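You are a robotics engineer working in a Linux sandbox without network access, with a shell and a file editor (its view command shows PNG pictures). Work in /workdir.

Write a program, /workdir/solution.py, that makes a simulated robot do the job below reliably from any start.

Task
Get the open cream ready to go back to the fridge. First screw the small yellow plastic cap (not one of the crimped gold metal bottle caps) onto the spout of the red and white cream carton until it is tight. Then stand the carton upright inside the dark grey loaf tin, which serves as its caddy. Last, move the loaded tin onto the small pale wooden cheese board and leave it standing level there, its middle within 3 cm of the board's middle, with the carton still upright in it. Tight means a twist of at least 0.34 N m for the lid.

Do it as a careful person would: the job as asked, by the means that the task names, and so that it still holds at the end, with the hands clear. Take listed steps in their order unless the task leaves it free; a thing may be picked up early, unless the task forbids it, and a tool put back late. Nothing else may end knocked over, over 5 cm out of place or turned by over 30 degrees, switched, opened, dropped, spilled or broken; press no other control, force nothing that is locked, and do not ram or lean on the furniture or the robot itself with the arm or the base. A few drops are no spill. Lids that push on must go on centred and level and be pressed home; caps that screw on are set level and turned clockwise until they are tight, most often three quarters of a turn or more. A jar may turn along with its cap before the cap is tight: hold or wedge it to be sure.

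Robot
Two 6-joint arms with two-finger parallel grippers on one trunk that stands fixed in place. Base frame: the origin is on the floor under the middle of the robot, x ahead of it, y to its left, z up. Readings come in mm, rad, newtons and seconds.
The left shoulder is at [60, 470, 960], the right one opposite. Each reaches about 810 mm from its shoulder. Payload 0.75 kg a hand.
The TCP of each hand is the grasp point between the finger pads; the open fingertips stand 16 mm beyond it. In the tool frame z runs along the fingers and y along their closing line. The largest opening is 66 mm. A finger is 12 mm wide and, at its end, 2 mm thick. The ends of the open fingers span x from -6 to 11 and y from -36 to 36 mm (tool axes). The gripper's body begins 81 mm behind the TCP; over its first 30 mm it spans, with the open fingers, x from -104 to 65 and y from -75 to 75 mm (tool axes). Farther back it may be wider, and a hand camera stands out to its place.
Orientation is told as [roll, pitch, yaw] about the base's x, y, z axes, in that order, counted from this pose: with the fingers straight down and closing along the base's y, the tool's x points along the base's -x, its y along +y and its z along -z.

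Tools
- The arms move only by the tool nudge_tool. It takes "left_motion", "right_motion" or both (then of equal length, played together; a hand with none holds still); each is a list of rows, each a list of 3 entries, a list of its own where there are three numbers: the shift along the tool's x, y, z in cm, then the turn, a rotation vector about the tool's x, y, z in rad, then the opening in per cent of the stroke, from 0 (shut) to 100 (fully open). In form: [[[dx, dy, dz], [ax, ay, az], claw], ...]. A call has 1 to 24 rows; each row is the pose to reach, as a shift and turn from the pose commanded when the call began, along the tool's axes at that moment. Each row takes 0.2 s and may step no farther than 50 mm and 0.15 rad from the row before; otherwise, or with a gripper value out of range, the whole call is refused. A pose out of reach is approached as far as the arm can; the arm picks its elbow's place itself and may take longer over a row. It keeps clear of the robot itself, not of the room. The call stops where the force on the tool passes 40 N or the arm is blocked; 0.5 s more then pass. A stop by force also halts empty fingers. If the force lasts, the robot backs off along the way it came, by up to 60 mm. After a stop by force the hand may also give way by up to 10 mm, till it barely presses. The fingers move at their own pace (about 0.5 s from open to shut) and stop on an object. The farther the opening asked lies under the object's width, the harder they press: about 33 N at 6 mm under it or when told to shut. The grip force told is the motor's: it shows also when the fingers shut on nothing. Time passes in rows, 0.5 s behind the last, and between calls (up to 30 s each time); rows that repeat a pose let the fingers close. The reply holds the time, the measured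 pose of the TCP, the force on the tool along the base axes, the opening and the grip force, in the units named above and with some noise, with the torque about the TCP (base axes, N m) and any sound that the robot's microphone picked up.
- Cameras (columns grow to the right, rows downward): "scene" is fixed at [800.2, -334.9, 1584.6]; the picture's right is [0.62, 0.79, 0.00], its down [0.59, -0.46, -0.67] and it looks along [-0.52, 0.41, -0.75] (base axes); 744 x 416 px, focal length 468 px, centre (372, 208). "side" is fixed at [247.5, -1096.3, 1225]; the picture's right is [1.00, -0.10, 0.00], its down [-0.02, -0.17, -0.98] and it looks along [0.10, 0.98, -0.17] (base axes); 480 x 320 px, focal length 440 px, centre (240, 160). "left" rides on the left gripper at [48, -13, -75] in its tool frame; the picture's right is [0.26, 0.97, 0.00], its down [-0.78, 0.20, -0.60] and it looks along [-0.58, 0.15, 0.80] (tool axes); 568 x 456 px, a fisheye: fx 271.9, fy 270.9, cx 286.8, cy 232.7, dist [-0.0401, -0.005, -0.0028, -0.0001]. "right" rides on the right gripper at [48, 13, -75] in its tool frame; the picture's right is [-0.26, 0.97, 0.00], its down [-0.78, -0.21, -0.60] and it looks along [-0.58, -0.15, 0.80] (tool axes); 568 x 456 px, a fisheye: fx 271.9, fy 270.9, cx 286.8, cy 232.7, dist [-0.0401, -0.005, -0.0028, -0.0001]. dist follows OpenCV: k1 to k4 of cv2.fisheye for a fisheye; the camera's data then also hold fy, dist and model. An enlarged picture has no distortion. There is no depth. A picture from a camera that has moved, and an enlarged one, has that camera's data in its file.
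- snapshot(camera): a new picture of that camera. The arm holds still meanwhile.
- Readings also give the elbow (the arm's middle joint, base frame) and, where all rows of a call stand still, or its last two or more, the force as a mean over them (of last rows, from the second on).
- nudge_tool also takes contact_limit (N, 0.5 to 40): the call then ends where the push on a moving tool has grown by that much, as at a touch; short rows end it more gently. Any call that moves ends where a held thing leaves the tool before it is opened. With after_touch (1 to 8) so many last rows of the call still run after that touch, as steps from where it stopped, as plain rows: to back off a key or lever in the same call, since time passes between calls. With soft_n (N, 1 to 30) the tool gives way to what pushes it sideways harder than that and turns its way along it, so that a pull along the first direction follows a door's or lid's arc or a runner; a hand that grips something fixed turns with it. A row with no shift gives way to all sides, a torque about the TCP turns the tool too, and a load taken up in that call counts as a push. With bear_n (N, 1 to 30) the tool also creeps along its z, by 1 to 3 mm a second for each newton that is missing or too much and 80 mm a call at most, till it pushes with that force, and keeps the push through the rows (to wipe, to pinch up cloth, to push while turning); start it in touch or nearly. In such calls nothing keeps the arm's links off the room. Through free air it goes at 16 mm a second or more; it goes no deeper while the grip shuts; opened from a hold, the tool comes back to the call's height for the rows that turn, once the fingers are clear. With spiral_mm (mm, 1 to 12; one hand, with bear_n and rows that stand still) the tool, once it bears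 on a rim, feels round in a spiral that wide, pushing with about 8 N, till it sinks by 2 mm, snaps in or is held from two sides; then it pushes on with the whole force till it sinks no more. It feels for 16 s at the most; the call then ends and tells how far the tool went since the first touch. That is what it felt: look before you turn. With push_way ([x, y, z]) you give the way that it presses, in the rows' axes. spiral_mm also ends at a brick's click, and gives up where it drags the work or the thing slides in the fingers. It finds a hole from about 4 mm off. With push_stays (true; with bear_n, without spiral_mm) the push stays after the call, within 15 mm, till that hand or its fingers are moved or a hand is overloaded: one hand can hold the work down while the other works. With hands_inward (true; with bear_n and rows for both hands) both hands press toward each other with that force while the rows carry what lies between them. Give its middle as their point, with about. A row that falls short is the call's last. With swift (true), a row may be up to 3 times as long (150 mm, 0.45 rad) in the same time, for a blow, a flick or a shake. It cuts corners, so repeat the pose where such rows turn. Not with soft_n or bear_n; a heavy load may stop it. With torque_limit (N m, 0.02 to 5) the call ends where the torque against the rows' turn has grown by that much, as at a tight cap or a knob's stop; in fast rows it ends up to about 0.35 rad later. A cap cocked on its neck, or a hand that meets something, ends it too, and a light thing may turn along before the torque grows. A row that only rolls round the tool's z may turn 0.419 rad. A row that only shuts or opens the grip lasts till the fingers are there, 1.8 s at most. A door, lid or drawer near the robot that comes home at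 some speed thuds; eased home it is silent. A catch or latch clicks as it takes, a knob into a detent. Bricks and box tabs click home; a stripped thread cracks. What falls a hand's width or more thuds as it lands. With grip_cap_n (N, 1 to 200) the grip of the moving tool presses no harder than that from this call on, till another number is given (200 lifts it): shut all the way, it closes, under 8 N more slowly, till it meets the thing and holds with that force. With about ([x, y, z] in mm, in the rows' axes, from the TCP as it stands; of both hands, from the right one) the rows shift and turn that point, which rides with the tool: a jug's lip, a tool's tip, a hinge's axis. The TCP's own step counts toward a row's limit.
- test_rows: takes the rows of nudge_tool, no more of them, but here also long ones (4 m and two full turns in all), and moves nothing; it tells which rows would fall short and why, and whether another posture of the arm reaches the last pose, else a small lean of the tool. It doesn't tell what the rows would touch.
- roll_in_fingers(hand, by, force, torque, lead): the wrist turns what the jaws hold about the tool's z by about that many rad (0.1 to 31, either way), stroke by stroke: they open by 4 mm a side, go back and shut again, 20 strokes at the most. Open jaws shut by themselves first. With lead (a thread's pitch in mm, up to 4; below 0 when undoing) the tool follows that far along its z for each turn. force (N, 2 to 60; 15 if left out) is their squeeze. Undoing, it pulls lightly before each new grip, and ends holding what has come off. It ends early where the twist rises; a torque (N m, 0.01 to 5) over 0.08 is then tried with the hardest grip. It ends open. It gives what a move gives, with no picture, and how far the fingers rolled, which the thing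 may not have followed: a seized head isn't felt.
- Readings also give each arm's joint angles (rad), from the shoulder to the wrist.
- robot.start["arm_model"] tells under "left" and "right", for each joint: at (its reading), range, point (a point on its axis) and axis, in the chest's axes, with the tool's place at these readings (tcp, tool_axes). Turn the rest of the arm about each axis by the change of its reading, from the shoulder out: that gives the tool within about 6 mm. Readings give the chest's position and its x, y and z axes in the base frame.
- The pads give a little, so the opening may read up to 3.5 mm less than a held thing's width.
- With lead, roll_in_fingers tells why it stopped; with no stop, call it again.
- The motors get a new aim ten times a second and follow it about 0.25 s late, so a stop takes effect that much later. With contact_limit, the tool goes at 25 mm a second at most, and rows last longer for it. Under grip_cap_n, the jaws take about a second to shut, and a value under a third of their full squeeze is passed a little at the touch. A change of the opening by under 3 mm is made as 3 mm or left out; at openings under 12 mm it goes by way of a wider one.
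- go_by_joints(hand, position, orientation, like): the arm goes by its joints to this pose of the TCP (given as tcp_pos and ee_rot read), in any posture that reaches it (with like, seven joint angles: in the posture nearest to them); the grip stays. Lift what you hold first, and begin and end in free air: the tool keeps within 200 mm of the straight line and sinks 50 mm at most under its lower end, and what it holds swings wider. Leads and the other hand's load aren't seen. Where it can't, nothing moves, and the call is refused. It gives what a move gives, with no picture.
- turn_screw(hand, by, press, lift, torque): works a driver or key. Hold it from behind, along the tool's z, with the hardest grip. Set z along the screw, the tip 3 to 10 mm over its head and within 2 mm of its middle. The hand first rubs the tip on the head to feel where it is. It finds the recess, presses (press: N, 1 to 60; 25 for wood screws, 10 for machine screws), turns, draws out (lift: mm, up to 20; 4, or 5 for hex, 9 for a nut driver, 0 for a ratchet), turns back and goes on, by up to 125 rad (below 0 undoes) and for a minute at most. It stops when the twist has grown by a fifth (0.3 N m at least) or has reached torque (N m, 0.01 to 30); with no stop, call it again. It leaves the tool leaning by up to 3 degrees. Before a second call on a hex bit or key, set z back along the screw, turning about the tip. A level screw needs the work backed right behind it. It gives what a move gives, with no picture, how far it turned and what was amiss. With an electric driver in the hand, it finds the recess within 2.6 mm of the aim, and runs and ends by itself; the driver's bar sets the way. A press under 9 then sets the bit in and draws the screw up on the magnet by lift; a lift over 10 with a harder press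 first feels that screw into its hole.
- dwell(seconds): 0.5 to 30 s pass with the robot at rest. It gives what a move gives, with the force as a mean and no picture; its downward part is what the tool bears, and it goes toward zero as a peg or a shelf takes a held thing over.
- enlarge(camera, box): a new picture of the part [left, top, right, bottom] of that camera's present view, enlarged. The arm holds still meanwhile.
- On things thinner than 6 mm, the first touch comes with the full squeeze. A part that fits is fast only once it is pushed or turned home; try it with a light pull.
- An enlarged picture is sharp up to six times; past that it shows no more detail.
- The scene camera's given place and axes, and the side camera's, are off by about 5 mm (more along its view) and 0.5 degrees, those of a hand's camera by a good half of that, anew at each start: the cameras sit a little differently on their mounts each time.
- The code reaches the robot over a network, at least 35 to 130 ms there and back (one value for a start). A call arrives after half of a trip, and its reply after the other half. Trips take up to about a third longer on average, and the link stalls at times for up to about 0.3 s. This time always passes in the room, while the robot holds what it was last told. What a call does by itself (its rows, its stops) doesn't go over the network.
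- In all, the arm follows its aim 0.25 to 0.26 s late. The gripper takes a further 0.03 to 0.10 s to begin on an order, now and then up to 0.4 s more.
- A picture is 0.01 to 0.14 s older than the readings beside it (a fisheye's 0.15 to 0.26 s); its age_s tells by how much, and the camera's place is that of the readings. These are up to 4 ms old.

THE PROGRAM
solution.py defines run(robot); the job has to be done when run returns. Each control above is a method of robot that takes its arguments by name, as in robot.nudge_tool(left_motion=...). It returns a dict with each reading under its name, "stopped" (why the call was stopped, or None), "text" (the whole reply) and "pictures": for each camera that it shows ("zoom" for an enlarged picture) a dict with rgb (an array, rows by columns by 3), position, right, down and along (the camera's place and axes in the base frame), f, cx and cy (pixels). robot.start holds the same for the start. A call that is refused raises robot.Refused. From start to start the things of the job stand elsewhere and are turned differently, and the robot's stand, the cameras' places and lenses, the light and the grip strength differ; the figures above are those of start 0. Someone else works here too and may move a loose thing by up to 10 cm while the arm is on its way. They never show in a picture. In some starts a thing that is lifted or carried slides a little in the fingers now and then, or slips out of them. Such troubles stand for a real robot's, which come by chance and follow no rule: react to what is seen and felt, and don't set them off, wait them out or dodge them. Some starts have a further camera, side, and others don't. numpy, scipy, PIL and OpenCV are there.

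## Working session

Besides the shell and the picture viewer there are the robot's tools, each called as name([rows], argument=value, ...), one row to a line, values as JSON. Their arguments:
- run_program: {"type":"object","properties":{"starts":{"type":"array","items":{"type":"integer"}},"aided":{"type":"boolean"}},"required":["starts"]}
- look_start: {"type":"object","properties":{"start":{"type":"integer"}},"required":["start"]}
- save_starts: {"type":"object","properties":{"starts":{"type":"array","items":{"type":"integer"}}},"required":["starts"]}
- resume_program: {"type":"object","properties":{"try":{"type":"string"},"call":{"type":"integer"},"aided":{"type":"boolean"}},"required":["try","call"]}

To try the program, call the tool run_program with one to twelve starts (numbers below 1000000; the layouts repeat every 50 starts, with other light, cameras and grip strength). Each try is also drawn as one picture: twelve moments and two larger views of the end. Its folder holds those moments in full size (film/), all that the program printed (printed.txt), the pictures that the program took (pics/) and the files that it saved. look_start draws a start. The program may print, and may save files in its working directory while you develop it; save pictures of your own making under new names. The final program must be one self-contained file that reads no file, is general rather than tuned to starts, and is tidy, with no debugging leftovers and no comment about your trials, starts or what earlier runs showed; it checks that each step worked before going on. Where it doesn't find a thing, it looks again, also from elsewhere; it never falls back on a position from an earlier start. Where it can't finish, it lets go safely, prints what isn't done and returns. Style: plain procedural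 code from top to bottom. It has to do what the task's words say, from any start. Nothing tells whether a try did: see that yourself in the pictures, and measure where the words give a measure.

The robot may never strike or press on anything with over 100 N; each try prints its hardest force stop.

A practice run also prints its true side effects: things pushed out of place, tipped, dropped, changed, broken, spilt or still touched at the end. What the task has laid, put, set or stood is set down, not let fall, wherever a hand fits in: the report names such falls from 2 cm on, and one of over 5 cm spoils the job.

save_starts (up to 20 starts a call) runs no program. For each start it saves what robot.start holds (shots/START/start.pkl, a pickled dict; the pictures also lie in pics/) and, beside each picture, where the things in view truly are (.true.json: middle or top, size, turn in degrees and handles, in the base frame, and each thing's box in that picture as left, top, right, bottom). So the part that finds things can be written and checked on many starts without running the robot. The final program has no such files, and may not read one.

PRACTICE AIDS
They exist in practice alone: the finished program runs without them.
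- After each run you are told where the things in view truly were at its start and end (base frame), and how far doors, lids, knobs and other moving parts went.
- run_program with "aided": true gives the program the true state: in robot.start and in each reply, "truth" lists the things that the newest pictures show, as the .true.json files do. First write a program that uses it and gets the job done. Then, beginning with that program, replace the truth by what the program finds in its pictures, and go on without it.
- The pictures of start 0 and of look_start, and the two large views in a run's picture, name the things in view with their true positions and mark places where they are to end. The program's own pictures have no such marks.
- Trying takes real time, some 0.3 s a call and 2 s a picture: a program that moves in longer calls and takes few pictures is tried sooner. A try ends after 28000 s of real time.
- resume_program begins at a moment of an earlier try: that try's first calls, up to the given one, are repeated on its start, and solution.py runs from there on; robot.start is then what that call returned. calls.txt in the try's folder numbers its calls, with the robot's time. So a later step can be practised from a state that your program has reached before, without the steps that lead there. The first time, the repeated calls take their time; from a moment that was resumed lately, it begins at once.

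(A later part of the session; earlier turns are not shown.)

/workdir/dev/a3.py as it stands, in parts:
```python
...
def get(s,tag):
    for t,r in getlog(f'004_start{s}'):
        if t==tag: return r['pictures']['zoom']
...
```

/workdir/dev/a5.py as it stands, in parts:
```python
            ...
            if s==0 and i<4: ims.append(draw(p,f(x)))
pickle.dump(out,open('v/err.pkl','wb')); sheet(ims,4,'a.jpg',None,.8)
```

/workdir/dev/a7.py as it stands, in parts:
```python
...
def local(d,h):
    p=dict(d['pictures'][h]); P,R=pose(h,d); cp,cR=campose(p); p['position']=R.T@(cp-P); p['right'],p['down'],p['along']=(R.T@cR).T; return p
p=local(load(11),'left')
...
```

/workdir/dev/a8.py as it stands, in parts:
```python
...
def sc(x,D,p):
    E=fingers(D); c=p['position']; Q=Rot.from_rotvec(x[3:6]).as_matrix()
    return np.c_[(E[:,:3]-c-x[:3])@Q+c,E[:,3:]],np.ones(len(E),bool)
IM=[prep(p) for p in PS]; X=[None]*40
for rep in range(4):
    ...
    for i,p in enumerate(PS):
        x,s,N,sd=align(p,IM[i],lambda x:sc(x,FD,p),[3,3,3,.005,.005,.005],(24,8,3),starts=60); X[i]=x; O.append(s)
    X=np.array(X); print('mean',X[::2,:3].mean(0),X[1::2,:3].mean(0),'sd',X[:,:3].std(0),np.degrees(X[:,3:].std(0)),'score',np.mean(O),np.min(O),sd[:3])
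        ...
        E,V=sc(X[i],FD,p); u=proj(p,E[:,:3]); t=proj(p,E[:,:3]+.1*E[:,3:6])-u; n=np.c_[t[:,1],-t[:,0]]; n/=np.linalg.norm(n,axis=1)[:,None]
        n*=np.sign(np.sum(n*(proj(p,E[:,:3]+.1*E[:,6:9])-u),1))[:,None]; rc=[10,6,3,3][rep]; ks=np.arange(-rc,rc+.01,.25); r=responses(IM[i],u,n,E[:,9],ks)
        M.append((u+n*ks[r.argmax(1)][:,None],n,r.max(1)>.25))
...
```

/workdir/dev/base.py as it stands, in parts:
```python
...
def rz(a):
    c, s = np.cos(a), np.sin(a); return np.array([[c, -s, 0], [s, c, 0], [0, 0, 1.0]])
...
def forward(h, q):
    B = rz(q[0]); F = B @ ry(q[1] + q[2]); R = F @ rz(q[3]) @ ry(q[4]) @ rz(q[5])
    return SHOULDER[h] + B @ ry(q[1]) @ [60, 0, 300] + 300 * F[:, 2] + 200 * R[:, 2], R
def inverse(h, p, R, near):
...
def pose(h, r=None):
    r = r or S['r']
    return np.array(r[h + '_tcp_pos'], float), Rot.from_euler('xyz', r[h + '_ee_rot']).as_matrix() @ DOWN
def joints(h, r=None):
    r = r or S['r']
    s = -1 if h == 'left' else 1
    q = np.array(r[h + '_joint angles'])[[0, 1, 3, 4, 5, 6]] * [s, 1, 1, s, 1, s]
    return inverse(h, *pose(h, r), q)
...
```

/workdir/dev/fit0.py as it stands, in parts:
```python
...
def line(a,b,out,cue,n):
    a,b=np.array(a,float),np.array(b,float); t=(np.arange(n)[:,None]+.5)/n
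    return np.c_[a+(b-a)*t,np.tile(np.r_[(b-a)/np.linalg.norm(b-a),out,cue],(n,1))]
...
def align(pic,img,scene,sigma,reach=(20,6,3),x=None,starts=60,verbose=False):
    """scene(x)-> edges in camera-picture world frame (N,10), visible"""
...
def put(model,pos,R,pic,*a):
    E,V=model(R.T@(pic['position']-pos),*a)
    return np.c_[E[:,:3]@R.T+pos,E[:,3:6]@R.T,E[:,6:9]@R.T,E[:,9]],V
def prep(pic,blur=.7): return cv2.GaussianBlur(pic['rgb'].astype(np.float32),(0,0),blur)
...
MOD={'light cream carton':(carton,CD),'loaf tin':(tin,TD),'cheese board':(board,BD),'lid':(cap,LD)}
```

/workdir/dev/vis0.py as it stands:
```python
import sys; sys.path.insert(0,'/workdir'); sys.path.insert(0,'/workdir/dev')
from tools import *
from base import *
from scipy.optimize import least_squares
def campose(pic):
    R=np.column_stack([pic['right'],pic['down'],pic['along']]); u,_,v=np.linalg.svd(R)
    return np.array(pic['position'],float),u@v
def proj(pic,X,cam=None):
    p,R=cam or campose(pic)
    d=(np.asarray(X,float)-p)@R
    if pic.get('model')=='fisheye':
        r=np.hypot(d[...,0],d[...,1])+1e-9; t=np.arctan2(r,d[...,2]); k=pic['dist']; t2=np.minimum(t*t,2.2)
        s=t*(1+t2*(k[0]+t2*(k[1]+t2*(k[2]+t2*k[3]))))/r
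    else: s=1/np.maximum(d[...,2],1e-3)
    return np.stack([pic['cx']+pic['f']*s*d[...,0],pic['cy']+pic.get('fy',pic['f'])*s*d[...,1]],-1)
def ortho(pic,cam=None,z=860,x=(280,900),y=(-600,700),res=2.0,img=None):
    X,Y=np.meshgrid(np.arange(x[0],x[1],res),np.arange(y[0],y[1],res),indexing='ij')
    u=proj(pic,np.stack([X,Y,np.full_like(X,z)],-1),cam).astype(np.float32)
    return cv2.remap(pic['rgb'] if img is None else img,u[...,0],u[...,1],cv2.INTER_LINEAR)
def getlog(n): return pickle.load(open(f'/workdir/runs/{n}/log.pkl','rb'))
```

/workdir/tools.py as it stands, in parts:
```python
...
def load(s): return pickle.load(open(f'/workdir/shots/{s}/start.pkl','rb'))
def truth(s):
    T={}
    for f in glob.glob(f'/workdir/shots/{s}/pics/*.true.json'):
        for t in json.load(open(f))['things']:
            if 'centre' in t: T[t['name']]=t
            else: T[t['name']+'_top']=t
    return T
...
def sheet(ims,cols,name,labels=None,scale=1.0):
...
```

View /workdir/v/a.jpg

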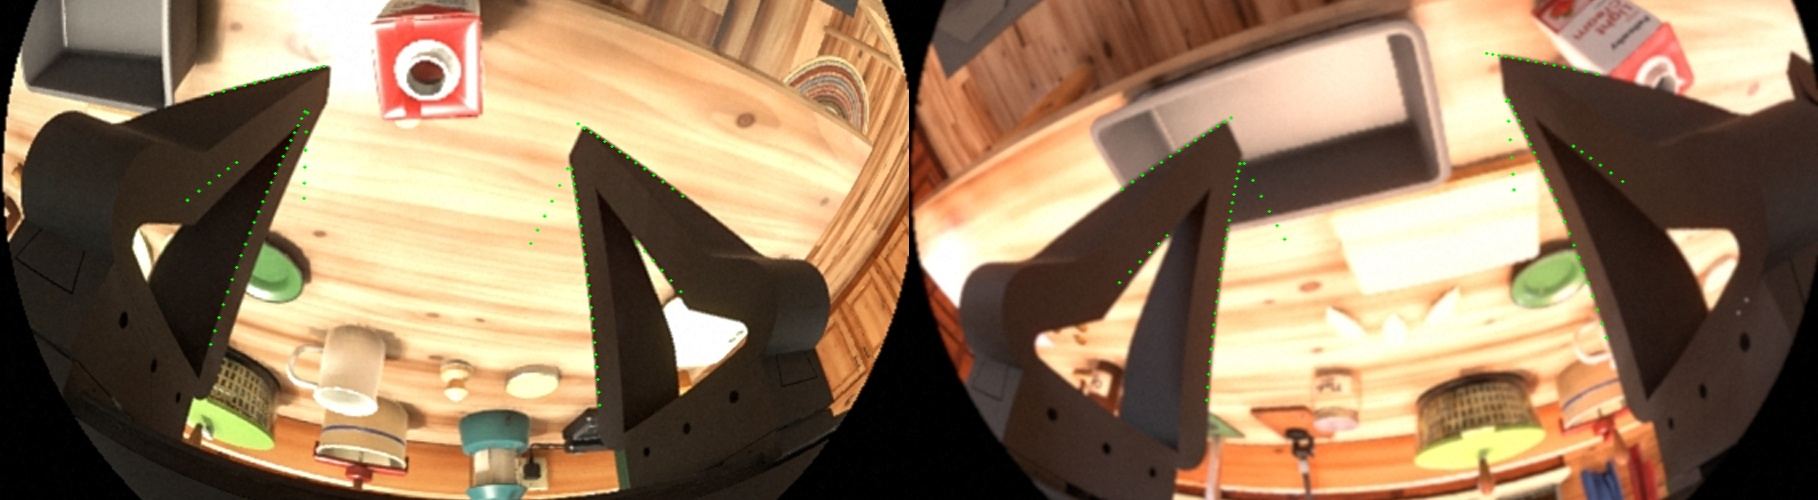

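```bash
cd /workdir; cat > dev/a9.py <<'E'
from fit0 import *
np.set_printoptions(precision=2)
PS=pickle.load(open('v/ps.pkl','rb'))
def ray(pic,u):
    m=np.array([(u[0]-pic['cx'])/pic['f'],(u[1]-pic['cy'])/pic['fy']]); d=np.linalg.norm(m); t=d; k=pic['dist']
    for i in range(8): t=d/(1+t*t*(k[0]+t*t*(k[1]+t*t*(k[2]+t*t*k[3]))))
    return campose(pic)[1]@np.r_[np.sin(t)*m/d,np.cos(t)]
out=[]
for k in(0,1):
    m=np.mean([p['rgb'][...,0]<110 for p in PS[k::2]],0); b=(cv2.GaussianBlur(m,(0,0),.8)>.5).astype(np.uint8)
    im=cv2.cvtColor((255-m*255).astype(np.uint8),cv2.COLOR_GRAY2RGB); im=cv2.resize(im,None,fx=1.6,fy=1.6)
    for c in cv2.findContours(b,cv2.RETR_LIST,cv2.CHAIN_APPROX_NONE)[0]:
        if cv2.contourArea(c)>300:
            a=cv2.approxPolyDP(c,2.0,True)[:,0]; a=[tuple(map(int,u)) for u in a if 140<u[1]<420 and 30<u[0]<540]
            if a: print(k,a)
            for u in a: cv2.circle(im,(int(u[0]*1.6),int(u[1]*1.6)),3,(255,0,0),-1)
    out.append(im[200:700])
sheet(out,2,'a.jpg')
E
python3 dev/a9.py
```

```text
0 [(423, 299), (429, 301), (433, 308), (436, 307), (466, 322), (487, 337), (478, 349), (452, 370), (442, 366), (437, 360), (433, 336), (424, 311), (429, 306)]
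0 [(97, 263), (99, 269), (85, 293), (77, 297), (73, 292), (72, 296), (63, 279), (64, 270), (75, 261), (88, 260)]
0 [(537, 363), (527, 341), (538, 319), (538, 308), (533, 294), (523, 287), (487, 278), (448, 246), (382, 204), (372, 206), (365, 218), (375, 277), (376, 304), (379, 306), (383, 364), (377, 373), (376, 381), (373, 384), (366, 384), (365, 387), (342, 391), (340, 387), (326, 389), (321, 385), (303, 390), (303, 399), (306, 399), (307, 403), (318, 404), (319, 407), (315, 411), (315, 419), (311, 418), (115, 417), (111, 419), (112, 415), (107, 412), (106, 407), (109, 394), (129, 367), (147, 302), (165, 263), (168, 250), (200, 184), (202, 160), (193, 157), (161, 165), (130, 167), (107, 176), (87, 178), (69, 185), (66, 189), (55, 185)]
1 [(31, 334), (37, 357), (35, 363)]
1 [(160, 276), (158, 289), (135, 349), (136, 354), (123, 367), (95, 344), (86, 333), (87, 328), (101, 319), (123, 313)]
1 [(475, 255), (484, 253), (502, 258), (507, 269), (502, 284), (481, 275), (473, 259)]
1 [(334, 208), (323, 206), (321, 202), (316, 201), (273, 212), (253, 214), (231, 222), (244, 238), (253, 235), (263, 243), (277, 240), (281, 245), (289, 245), (327, 233), (331, 227), (325, 215)]
1 [(532, 181), (498, 187), (485, 183), (481, 176), (465, 178), (444, 173), (434, 168), (431, 163), (389, 154), (378, 154), (370, 166), (364, 169), (372, 185), (371, 200), (383, 205), (415, 264), (416, 278), (425, 292), (448, 363), (467, 389), (467, 403), (459, 412), (456, 411), (450, 416), (438, 415), (435, 419), (174, 411), (188, 397), (189, 354), (194, 327), (195, 298), (206, 246), (213, 240), (212, 217), (202, 201), (195, 200), (179, 209), (85, 276), (48, 285), (32, 310), (46, 155), (132, 145), (122, 148), (124, 165), (118, 161), (115, 169), (117, 171), (124, 165), (129, 173), (142, 170), (172, 154), (183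, 152), (186, 148), (190, 149), (193, 144), (197, 147), (207, 147), (199, 155), (216, 153), (254, 141), (271, 141), (268, 144)]
```

View /workdir/v/a.jpg

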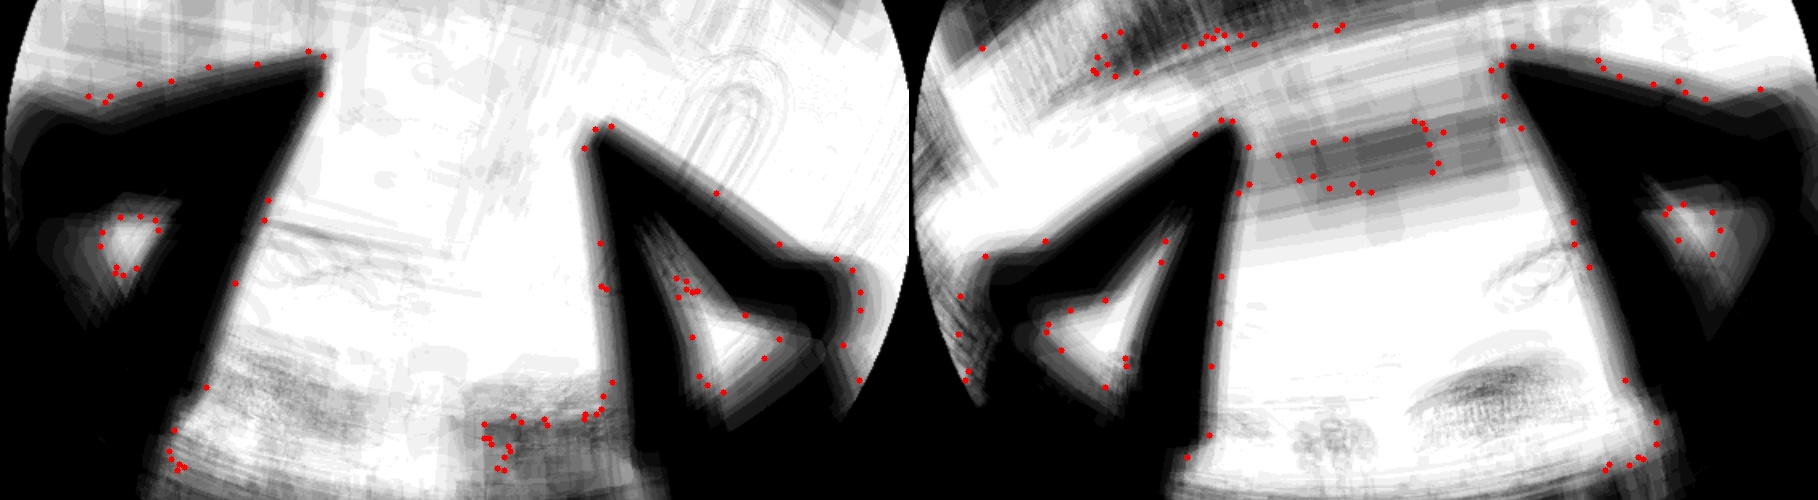

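```bash
cd /workdir; cat >> dev/a9.py <<'E'
p=PS[0]
def hit(u,y): r=ray(p,u); return p['position']+r*(y-p['position'][1])/r[1]
for u,y in (((202,183),-33),((168,250),-33),((129,367),-33),((365,219),33),((375,290),33),((383,364),33)): print(u,hit(u,y))
def plane(a,b,mir): 
    n=np.cross(ray(p,a),ray(p,b)); c=p['position']; 
    return (n*[1,mir,1],n@c)
A=plane((204,157),(107,176),-1); B=plane((377,200),(448,246),1)
for z in(14,-22): print(z,np.linalg.solve([A[0][:2],B[0][:2]],[A[1]-A[0][2]*z,B[1]-B[0][2]*z]))
E
python3 dev/a9.py | tail -8
sed -i 's/^FD=.*/FD=np.array([-2,8,-13,2.5,15,8.5,35,20,43])/; s/rc=\[10,6,3,3\]/rc=[4,3,3,3]/; s/E+=\[line(\[D\[3\].*/pass/; s/y,-45\]/y,-38]/; s/\[3,3,3,.005,.005,.005\],(24,8,3),starts=60/[3,3,3,.004,.004,.004],(24,8,3),starts=150/' dev/a8.py; python3 dev/a8.py
```

```text
(202, 183) [ -3.13 -33.    17.8 ]
(168, 250) [ -5.04 -33.   -20.64]
(129, 367) [-10.21 -33.   -55.67]
(365, 219) [-0.23 33.   13.41]
(375, 290) [ -8.25  33.   -17.62]
(383, 364) [-13.58  33.   -43.02]
14 [ 9.21 33.89]
-22 [17.03 47.81]
mean [0.05 0.41 2.93] [-1.01 -0.44  2.56] sd [2.6  1.43 1.9 ] [0.07 0.04 0.06] score 0.42620835299774773 0.3509927969089875 [0.28 0.36 0.51]
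[ -1.3   14.99 -10.57   2.5   15.     9.56  30.4   19.05  39.29] 0.27112170519940404
mean [ 0.29  0.98 -0.37] [-0.91 -1.19  0.33] sd [2.38 1.85 2.6 ] [0.37 0.06 0.24] score 0.5519627951907592 0.3770771933634513 [0.25 0.35 0.37]
[ -1.22  21.38 -10.27   2.5   15.    10.32  29.47  19.32  39.22] 0.22697728539569173
mean [ 0.48  1.02 -0.09] [-0.83 -1.36  0.96] sd [2.37 1.98 2.5 ] [0.38 0.05 0.26] score 0.5279330440792079 0.3177541128286193 [0.25 0.35 0.38]
[ -1.13  28.39 -10.17   2.5   15.    10.55  29.01  19.46  39.08] 0.22498861403208242
mean [ 0.56  1.02 -0.06] [-0.83 -1.49  1.26] sd [2.43 1.97 2.59] [0.36 0.05 0.25] score 0.5152057164636205 0.31957981723879464 [0.25 0.35 0.39]
[ -1.08  29.54 -10.15   2.5   15.    10.67  28.74  19.55  39.01] 0.2222520357769482
0 [-0.18  1.3   0.09] [ 0.09 -7.23  1.09]
2 [-2.34  1.51  2.89] [ 2.09 -0.95  4.75]
5 [ 2.2   2.06 -0.66] [ 0.54  0.06 -3.87]
7 [4.49 5.77 0.02] [ 1.72 -4.47 -0.6 ]
11 [ 1.24  4.11 -2.58] [ 0.26 -1.04  2.11]
```

View /workdir/v/a.jpg

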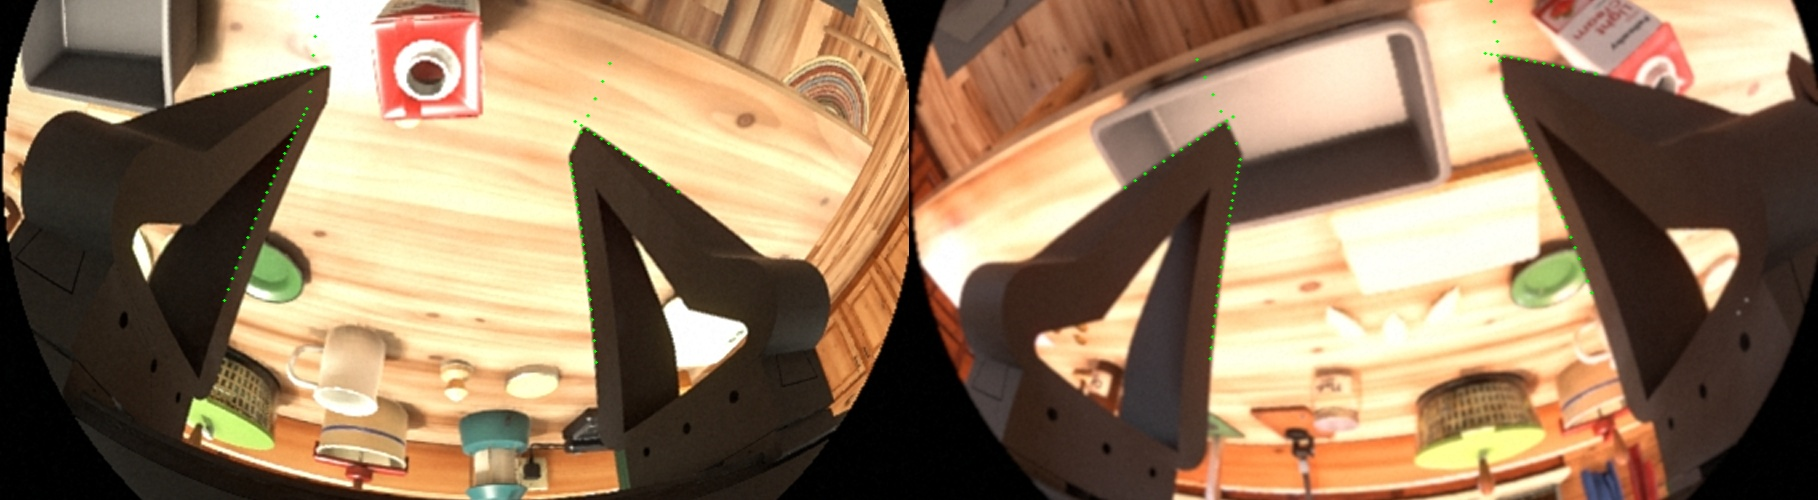

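```bash
cd /workdir; python3 - <<'E'
s=open('dev/a8.py').read()
a=s.index('FD='); b=s.index('def sc(')
s=s[:a]+'''FD=np.array([-1.5,33,-16, 35.8,33, 9,34,17,47.8])
def fingers(D):
    E=[]
    for s in(1,-1):
        E+=[line([0,s*D[4],16],[7,s*D[4],16],[0,-.3*s,1],3,6),line([D[0],s*D[1],14],[D[2],s*D[3],-38],[-1,-.3*s,0],3,24)]
        E+=[line([D[5],s*D[6],13],[D[7],s*D[8],-22],[.5,s,0],3,14)]
    return np.vstack(E)
'''+s[b:]
s=s.replace('IM=[prep(p) for p in PS]','IM=[prep(p)+60 for p in PS]').replace('rc=[4,3,3,3]','rc=[5,3,3,3]').replace('>.25','>.15')
open('dev/a8.py','w').write(s)
E
python3 dev/a8.py
```

```text
mean [ 0.62  0.45 -0.11] [-0.36 -0.43 -0.32] sd [2.76 1.52 3.26] [0.3  0.05 0.14] score 0.7457607335508587 0.5890293573897151 [0.26 0.35 0.36]
[ -1.58  32.78 -19.64  37.56  32.72   8.98  35.8   16.1   50.74] 0.18114576653415387
mean [0.4  0.03 0.89] [-0.45  0.11  0.24] sd [2.83 1.51 3.25] [0.11 0.06 0.13] score 0.8717927882242297 0.7304107287769994 [0.24 0.35 0.36]
[ -1.63  32.75 -19.87  37.62  32.64   8.88  35.96  16.02  50.82] 0.17566438042980953
mean [0.3  0.02 1.05] [-0.55  0.12  0.4 ] sd [2.83 1.51 3.25] [0.11 0.06 0.13] score 0.8725922803033894 0.7425151736220088 [0.24 0.35 0.36]
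[ -1.68  32.78 -19.86  37.62  32.64   8.87  36.04  16.    50.88] 0.18454365426853592
mean [0.31 0.03 1.04] [-0.55  0.12  0.4 ] sd [2.83 1.51 3.25] [0.11 0.06 0.13] score 0.8725429147166259 0.7423562394924059 [0.24 0.35 0.36]
[ -1.61  32.74 -19.88  37.62  32.64   8.84  36.14  16.01  50.87] 0.1781273823459209
0 [-0.62 -0.9   1.56] [ 1.83 -0.73 -4.48]
2 [-3.18 -0.88  4.39] [1.87 1.29 7.13]
5 [2.15 0.17 1.1 ] [ 0.18  2.7  -2.08]
7 [ 6.76 -0.22 -4.63] [ 1.67 -2.44  1.26]
11 [ 0.8   2.   -1.04] [-0.11  1.09  3.93]
```

View /workdir/v/a.jpg

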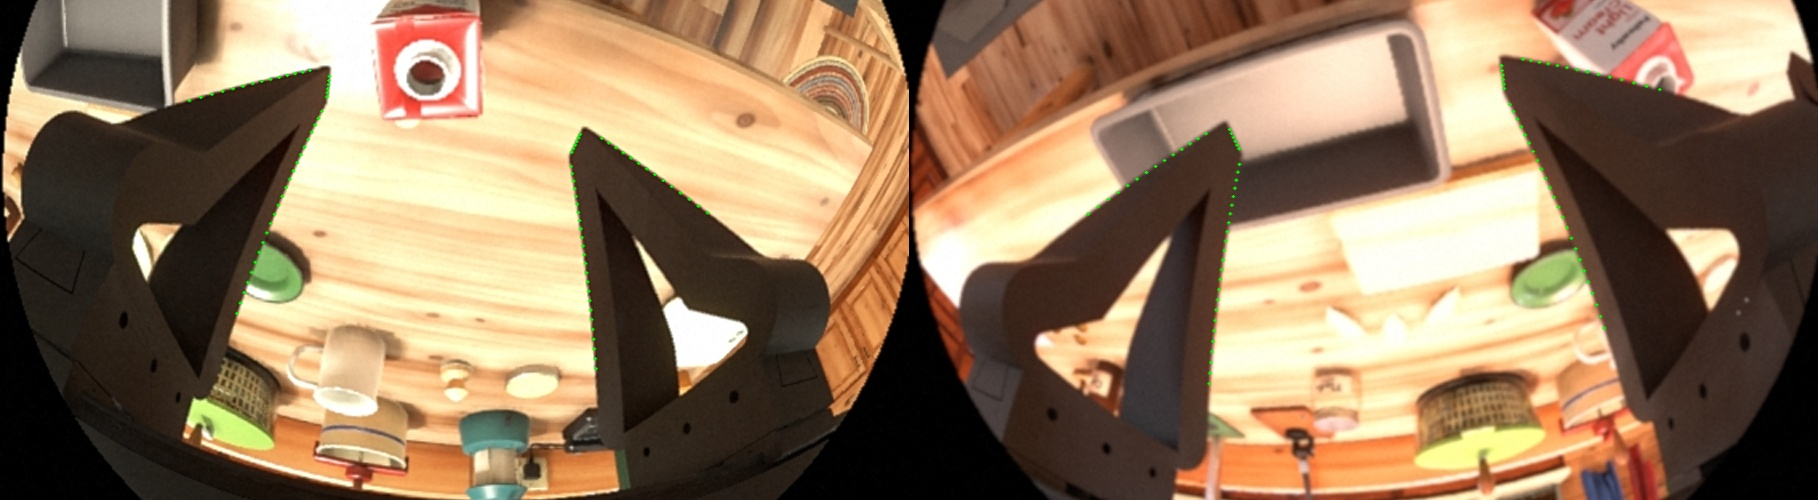

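```bash
cd /workdir; cat > dev/a10.py <<'E'
from fit0 import *
np.set_printoptions(precision=1)
def fingers():
    E=[]
    for s in(1,-1):
        E+=[line([0,s*32.65,16],[7,s*32.65,16],[0,-.3*s,1],3,6),line([-1.6,s*32.75,14],[-19.9,s*37.6,-38],[-1,-.3*s,0],3,24),line([8.85,s*36.1,13],[16,s*50.85,-22],[.5,s,0],3,14)]
    return np.vstack(E)
def setcam(p,c,R): p=dict(p); p['position']=c; p['right'],p['down'],p['along']=R.T; return p
out={}
for s in (0,2,5,7):
    L=getlog(f'004_start{s}'); T=truth(s)
    for h in ('left','right'):
        rs=[r for t,r in L if h in r.get('pictures',{})]
        p=rs[0]['pictures'][h]; P,R=pose(h,rs[0]); cp,cR=campose(p); mc,mR=R.T@(cp-P),R.T@cR; pl=setcam(p,mc,mR)
        def sc(x):
            E=fingers(); return np.c_[(E[:,:3]-mc-mR@x[:3])@Rot.from_rotvec(x[3:]).as_matrix()+mc,E[:,3:]],np.ones(len(E),bool)
        x=align(pl,prep(p)+60,sc,[1.7,1.7,4.5,.004,.004,.004],(24,8,3),starts=150)[0]
        tc,tR=mc+mR@x[:3],Rot.from_rotvec(x[3:]).as_matrix()@mR
        m=np.percentile([r['pictures'][h]['rgb'].max(2) for r in rs],80,axis=0)<85
        m=cv2.dilate(m.astype(np.uint8),np.ones((7,7)))>0; D=[]; x0=np.zeros(6)
        for rep in range(2):
          D=[]
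          for i,r in enumerate(rs):
            p=r['pictures'][h]; cp,cR=campose(p); R=cR@mR.T; P=cp-R@mc; q=inverse(h,P,R,joints(h,r.get('reading',r))); p=setcam(p,P+R@tc,R@tR); img=prep(p); img[m]=np.nan
            def f(x):
                x=x+np.r_[x0[:3],rz(q[0])@x0[3:]]; Q=Rot.from_rotvec(x[3:]).as_matrix().T
                EV=[put(MOD[n][0],P+Q@(np.array([*T[n]['centre'][:2],860.])-P-x[:3]),Q@rz(np.radians(T[n]['yaw'])),p) for n in MOD]
                return np.vstack([e for e,v in EV]),np.concatenate([v for e,v in EV])
            x,sc_,N,sd=align(p,img,f,[6,6,6]+[.05 if rep==0 else .02]*3,(36 if rep==0 else 18,10,4,3),starts=200); x=x+np.r_[x0[:3],rz(q[0])@x0[3:]]
            if N>100 and sc_>.55 and not(s==7 and h=='right' and 0): D.append((q,x))
          x0=np.median([np.r_[x[:3],rz(-q[0])@x[3:]] for q,x in D],0)
        out[s,h]=D
pickle.dump(out,open('v/err.pkl','wb'))
E
python3 dev/a10.py; cat > dev/a11.py <<'E'
from fit0 import *
np.set_printoptions(precision=1)
out=pickle.load(open('v/err.pkl','rb'))
for (s,h),D in out.items():
    print(s,h,len(D),'mean dp',np.mean([x[:3] for q,x in D],0),'sd',np.std([x[:3] for q,x in D],0),'rot',np.degrees(np.mean([rz(-q[0])@x[3:] for q,x in D],0)),np.degrees(np.std([rz(-q[0])@x[3:] for q,x in D],0)))
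    for name,sb in(('joints',.01),('+base',20)):
        def res(z):
            o=[]
            for q,x in D:
                p,R=forward(h,q); p2,R2=forward(h,q+z[:6]); o.append(np.r_[p2+z[6:]-p-x[:3],(Rot.from_matrix(R2@R.T).as_rotvec()-x[3:])*200])
            return np.r_[np.ravel(o),z[:6]/.06,z[6:]/sb]
        o=least_squares(res,np.zeros(9),loss='soft_l1'); r=o.fun[:-9].reshape(-1,6)
        print('    ',name,np.degrees(o.x[:6]),o.x[6:],'rms',np.sqrt(np.mean(r**2,0))*[1,1,1,.29,.29,.29])
for k in((2,'left'),(5,'right'),(7,'left')):
  for q,x in out[k]: print(k,np.round(np.degrees(q)).astype(int),rz(-q[0])@x[:3],np.degrees(rz(-q[0])@x[3:]))
E
python3 dev/a11.py
```

```text
0 left 3 mean dp [-0.3 -2.1  2.8] sd [1.  2.3 0.6] rot [ 0.4 -1.3  1.1] [0.2 0.2 0.1]
     joints [-0.4 -0.4  0.1  0.4 -0.9 -1.5] [-0. -0. -0.] rms [1.6 1.9 0.8 0.1 0.3 0.1]
     +base [ 1.2  1.2 -1.7  0.4 -0.8  0.2] [-14.5  -4.9   2.9] rms [0.1 0.2 0.1 0.1 0.2 0.1]
0 right 4 mean dp [-0.6  2.6  4.3] sd [0.4 1.2 2. ] rot [ 2.5 -1.1 -1.5] [0.3 0.2 0.3]
     joints [-0.8 -0.6  0.3  2.5 -0.8  1. ] [-0. -0. -0.] rms [0.4 1.2 2.2 0.3 0.3 0.1]
     +base [-1.1  0.1 -0.8  2.5 -0.4  0.7] [-4.   0.8  0.1] rms [0.4 1.3 2.  0.3 0.3 0.1]
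2 left 5 mean dp [-3.5 -4.   2.7] sd [1.5 0.6 1.2] rot [-0.5 -2.1  1.1] [0.2 0.2 0.4]
     joints [-0.4 -1.2  1.4 -0.4 -2.1 -1.8] [-0.  0. -0.] rms [1.6 1.9 1.1 0.2 0.2 0.1]
     +base [-0.2  0.6 -1.1 -0.3 -1.5 -1.4] [-7.9  4.2  0.6] rms [0.6 0.3 0.4 0.1 0.2 0.1]
2 right 4 mean dp [ 0.5 -3.4  3.9] sd [1.5 2.2 1.5] rot [1.9 2.4 1. ] [0.4 0.3 0.2]
     joints [-1.2  1.8 -3.4  1.9  4.1 -1.8] [0. 0. 0.] rms [1.2 2.1 1.  0.3 0.4 0.1]
     +base [-0.9 -0.2  1.5  1.8  1.2 -1.6] [6.8 2.2 9.8] rms [1.3 1.2 1.5 0.3 0.4 0.1]
5 left 3 mean dp [6.4 8.7 0.1] sd [1.7 0.6 1. ] rot [5.5 3.8 4.7] [0.1 0.1 0.2]
     joints [-0.9  2.9 -4.   5.4  5.1 -4.9] [ 0. -0.  0.] rms [0.6 1.9 0.6 0.2 0.1 0.1]
     +base [-1.2  1.1  0.9  5.3  2.1 -5.4] [ 6.9 -3.6 12. ] rms [0.5 0.5 0.5 0.1 0.1 0.1]
5 right 7 mean dp [0.1 0.6 2.3] sd [1.1 2.3 1.3] rot [ 0.8 -0.1 -0. ] [0.4 0.5 0.1]
     joints [-0.2 -0.3  0.2  0.8 -0.3 -0.1] [0. 0. 0.] rms [1.3 1.5 1.7 0.3 0.5 0.1]
     +base [ 0.  -0.7  0.9  0.7 -0.4  0.1] [3.4 0.5 1.5] rms [1.2 1.3 1.6 0.2 0.4 0.1]
7 left 8 mean dp [-1.7  0.9  3. ] sd [0.8 1.2 1.2] rot [-2.7  0.  -2. ] [0.4 0.3 0.3]
     joints [ 1.1 -0.2 -0.3 -2.6  0.6  2.7] [-0.  0.  0.] rms [1.  1.4 1.2 0.7 0.3 0.4]
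     +base [ 0.9  0.3 -0.6 -2.7  0.4  2.5] [-0.9  2.9  1.9] rms [0.9 1.3 1.2 0.7 0.3 0.4]
7 right 5 mean dp [0.5 5.3 3.1] sd [0.4 1.7 1.4] rot [-0.3 -1.9  0.6] [0.4 0.4 0.5]
     joints [ 0.6 -0.7  0.5 -0.4 -1.8  0.1] [-0.  0. -0.] rms [1.  1.4 1.5 0.4 0.3 0.1]
     +base [-0.3 -0.3  0.2 -0.3 -2.  -0.7] [-5.7  4.6  1. ] rms [0.4 1.4 1.4 0.4 0.2 0.1]
(2, 'left') [-45  19  68   0  94   0] [ 0.5 -5.2  1.9] [-0.3 -2.1  1.4]
(2, 'left') [-45  19  67   0  94 -90] [ 1.2 -5.5  2.6] [-0.3 -1.8  1.4]
(2, 'left') [-45  19  68   0  94  90] [ 1.1 -4.6  1.7] [-0.5 -2.2  1.2]
(2, 'left') [-45  19  68   0  93 175] [ 1.4 -4.5  2.2] [-0.6 -1.8  1.2]
(2, 'left') [ -45   48   27   19   71 -120] [-2.4 -6.7  4.9] [-0.8 -2.4  0.3]
(5, 'right') [ 19  12  67   1 101   0] [-1.   2.9  4.6] [ 0.1 -0.7  0. ]
(5, 'right') [ 39  22  55   0 102  -1] [1.1 2.1 2.9] [ 0.5 -0.1  0. ]
(5, 'right') [39 21 64  0 95 89] [3.2 2.4 3. ] [ 1.3  0.3 -0.1]
(5, 'right') [ 39  21  64   0  95 -91] [ 2.3 -0.3  2.1] [ 0.9 -0.2  0.1]
(5, 'right') [52 24 63 -1 63  2] [-0.7 -0.9  1.4] [ 0.8 -0.5  0.1]
(5, 'right') [57 28 67  0 29  0] [-1.8 -1.5  0.6] [ 0.6 -0.5 -0.3]
(5, 'right') [ 56  22  76 175 -20 -64] [-2.2 -1.   1.2] [ 1.2  0.8 -0.1]
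(7, 'left') [-50   7  73   0 100 -50] [-2.   0.2  3.6] [-3.3  0.  -1.9]
(7, 'left') [-21   6  75   0  99  -1] [-2.3  1.8  3.1] [-2.9 -0.  -1.9]
(7, 'left') [-45  21  53   0 106   0] [-2.1  0.8  4.1] [-3.  -0.4 -2.3]
(7, 'left') [-45  19  67   0  94   0] [-2.3 -0.   3.4] [-3.  -0.4 -1.8]
(7, 'left') [-45  19  67   0  94 -90] [-0.9 -0.2  3.6] [-2.7  0.2 -1.7]
(7, 'left') [ -45   18   69    0   93 -175] [-1.6 -0.8  0.8] [-2.   0.6 -2.3]
(7, 'left') [-45  19  69   0  93 -55] [-1.7 -1.7  1.5] [-2.5  0.1 -1.7]
(7, 'left') [-45  17  71  -3 117 175] [-1.3 -3.5  4.2] [-2.3  0.3 -2.3]
```

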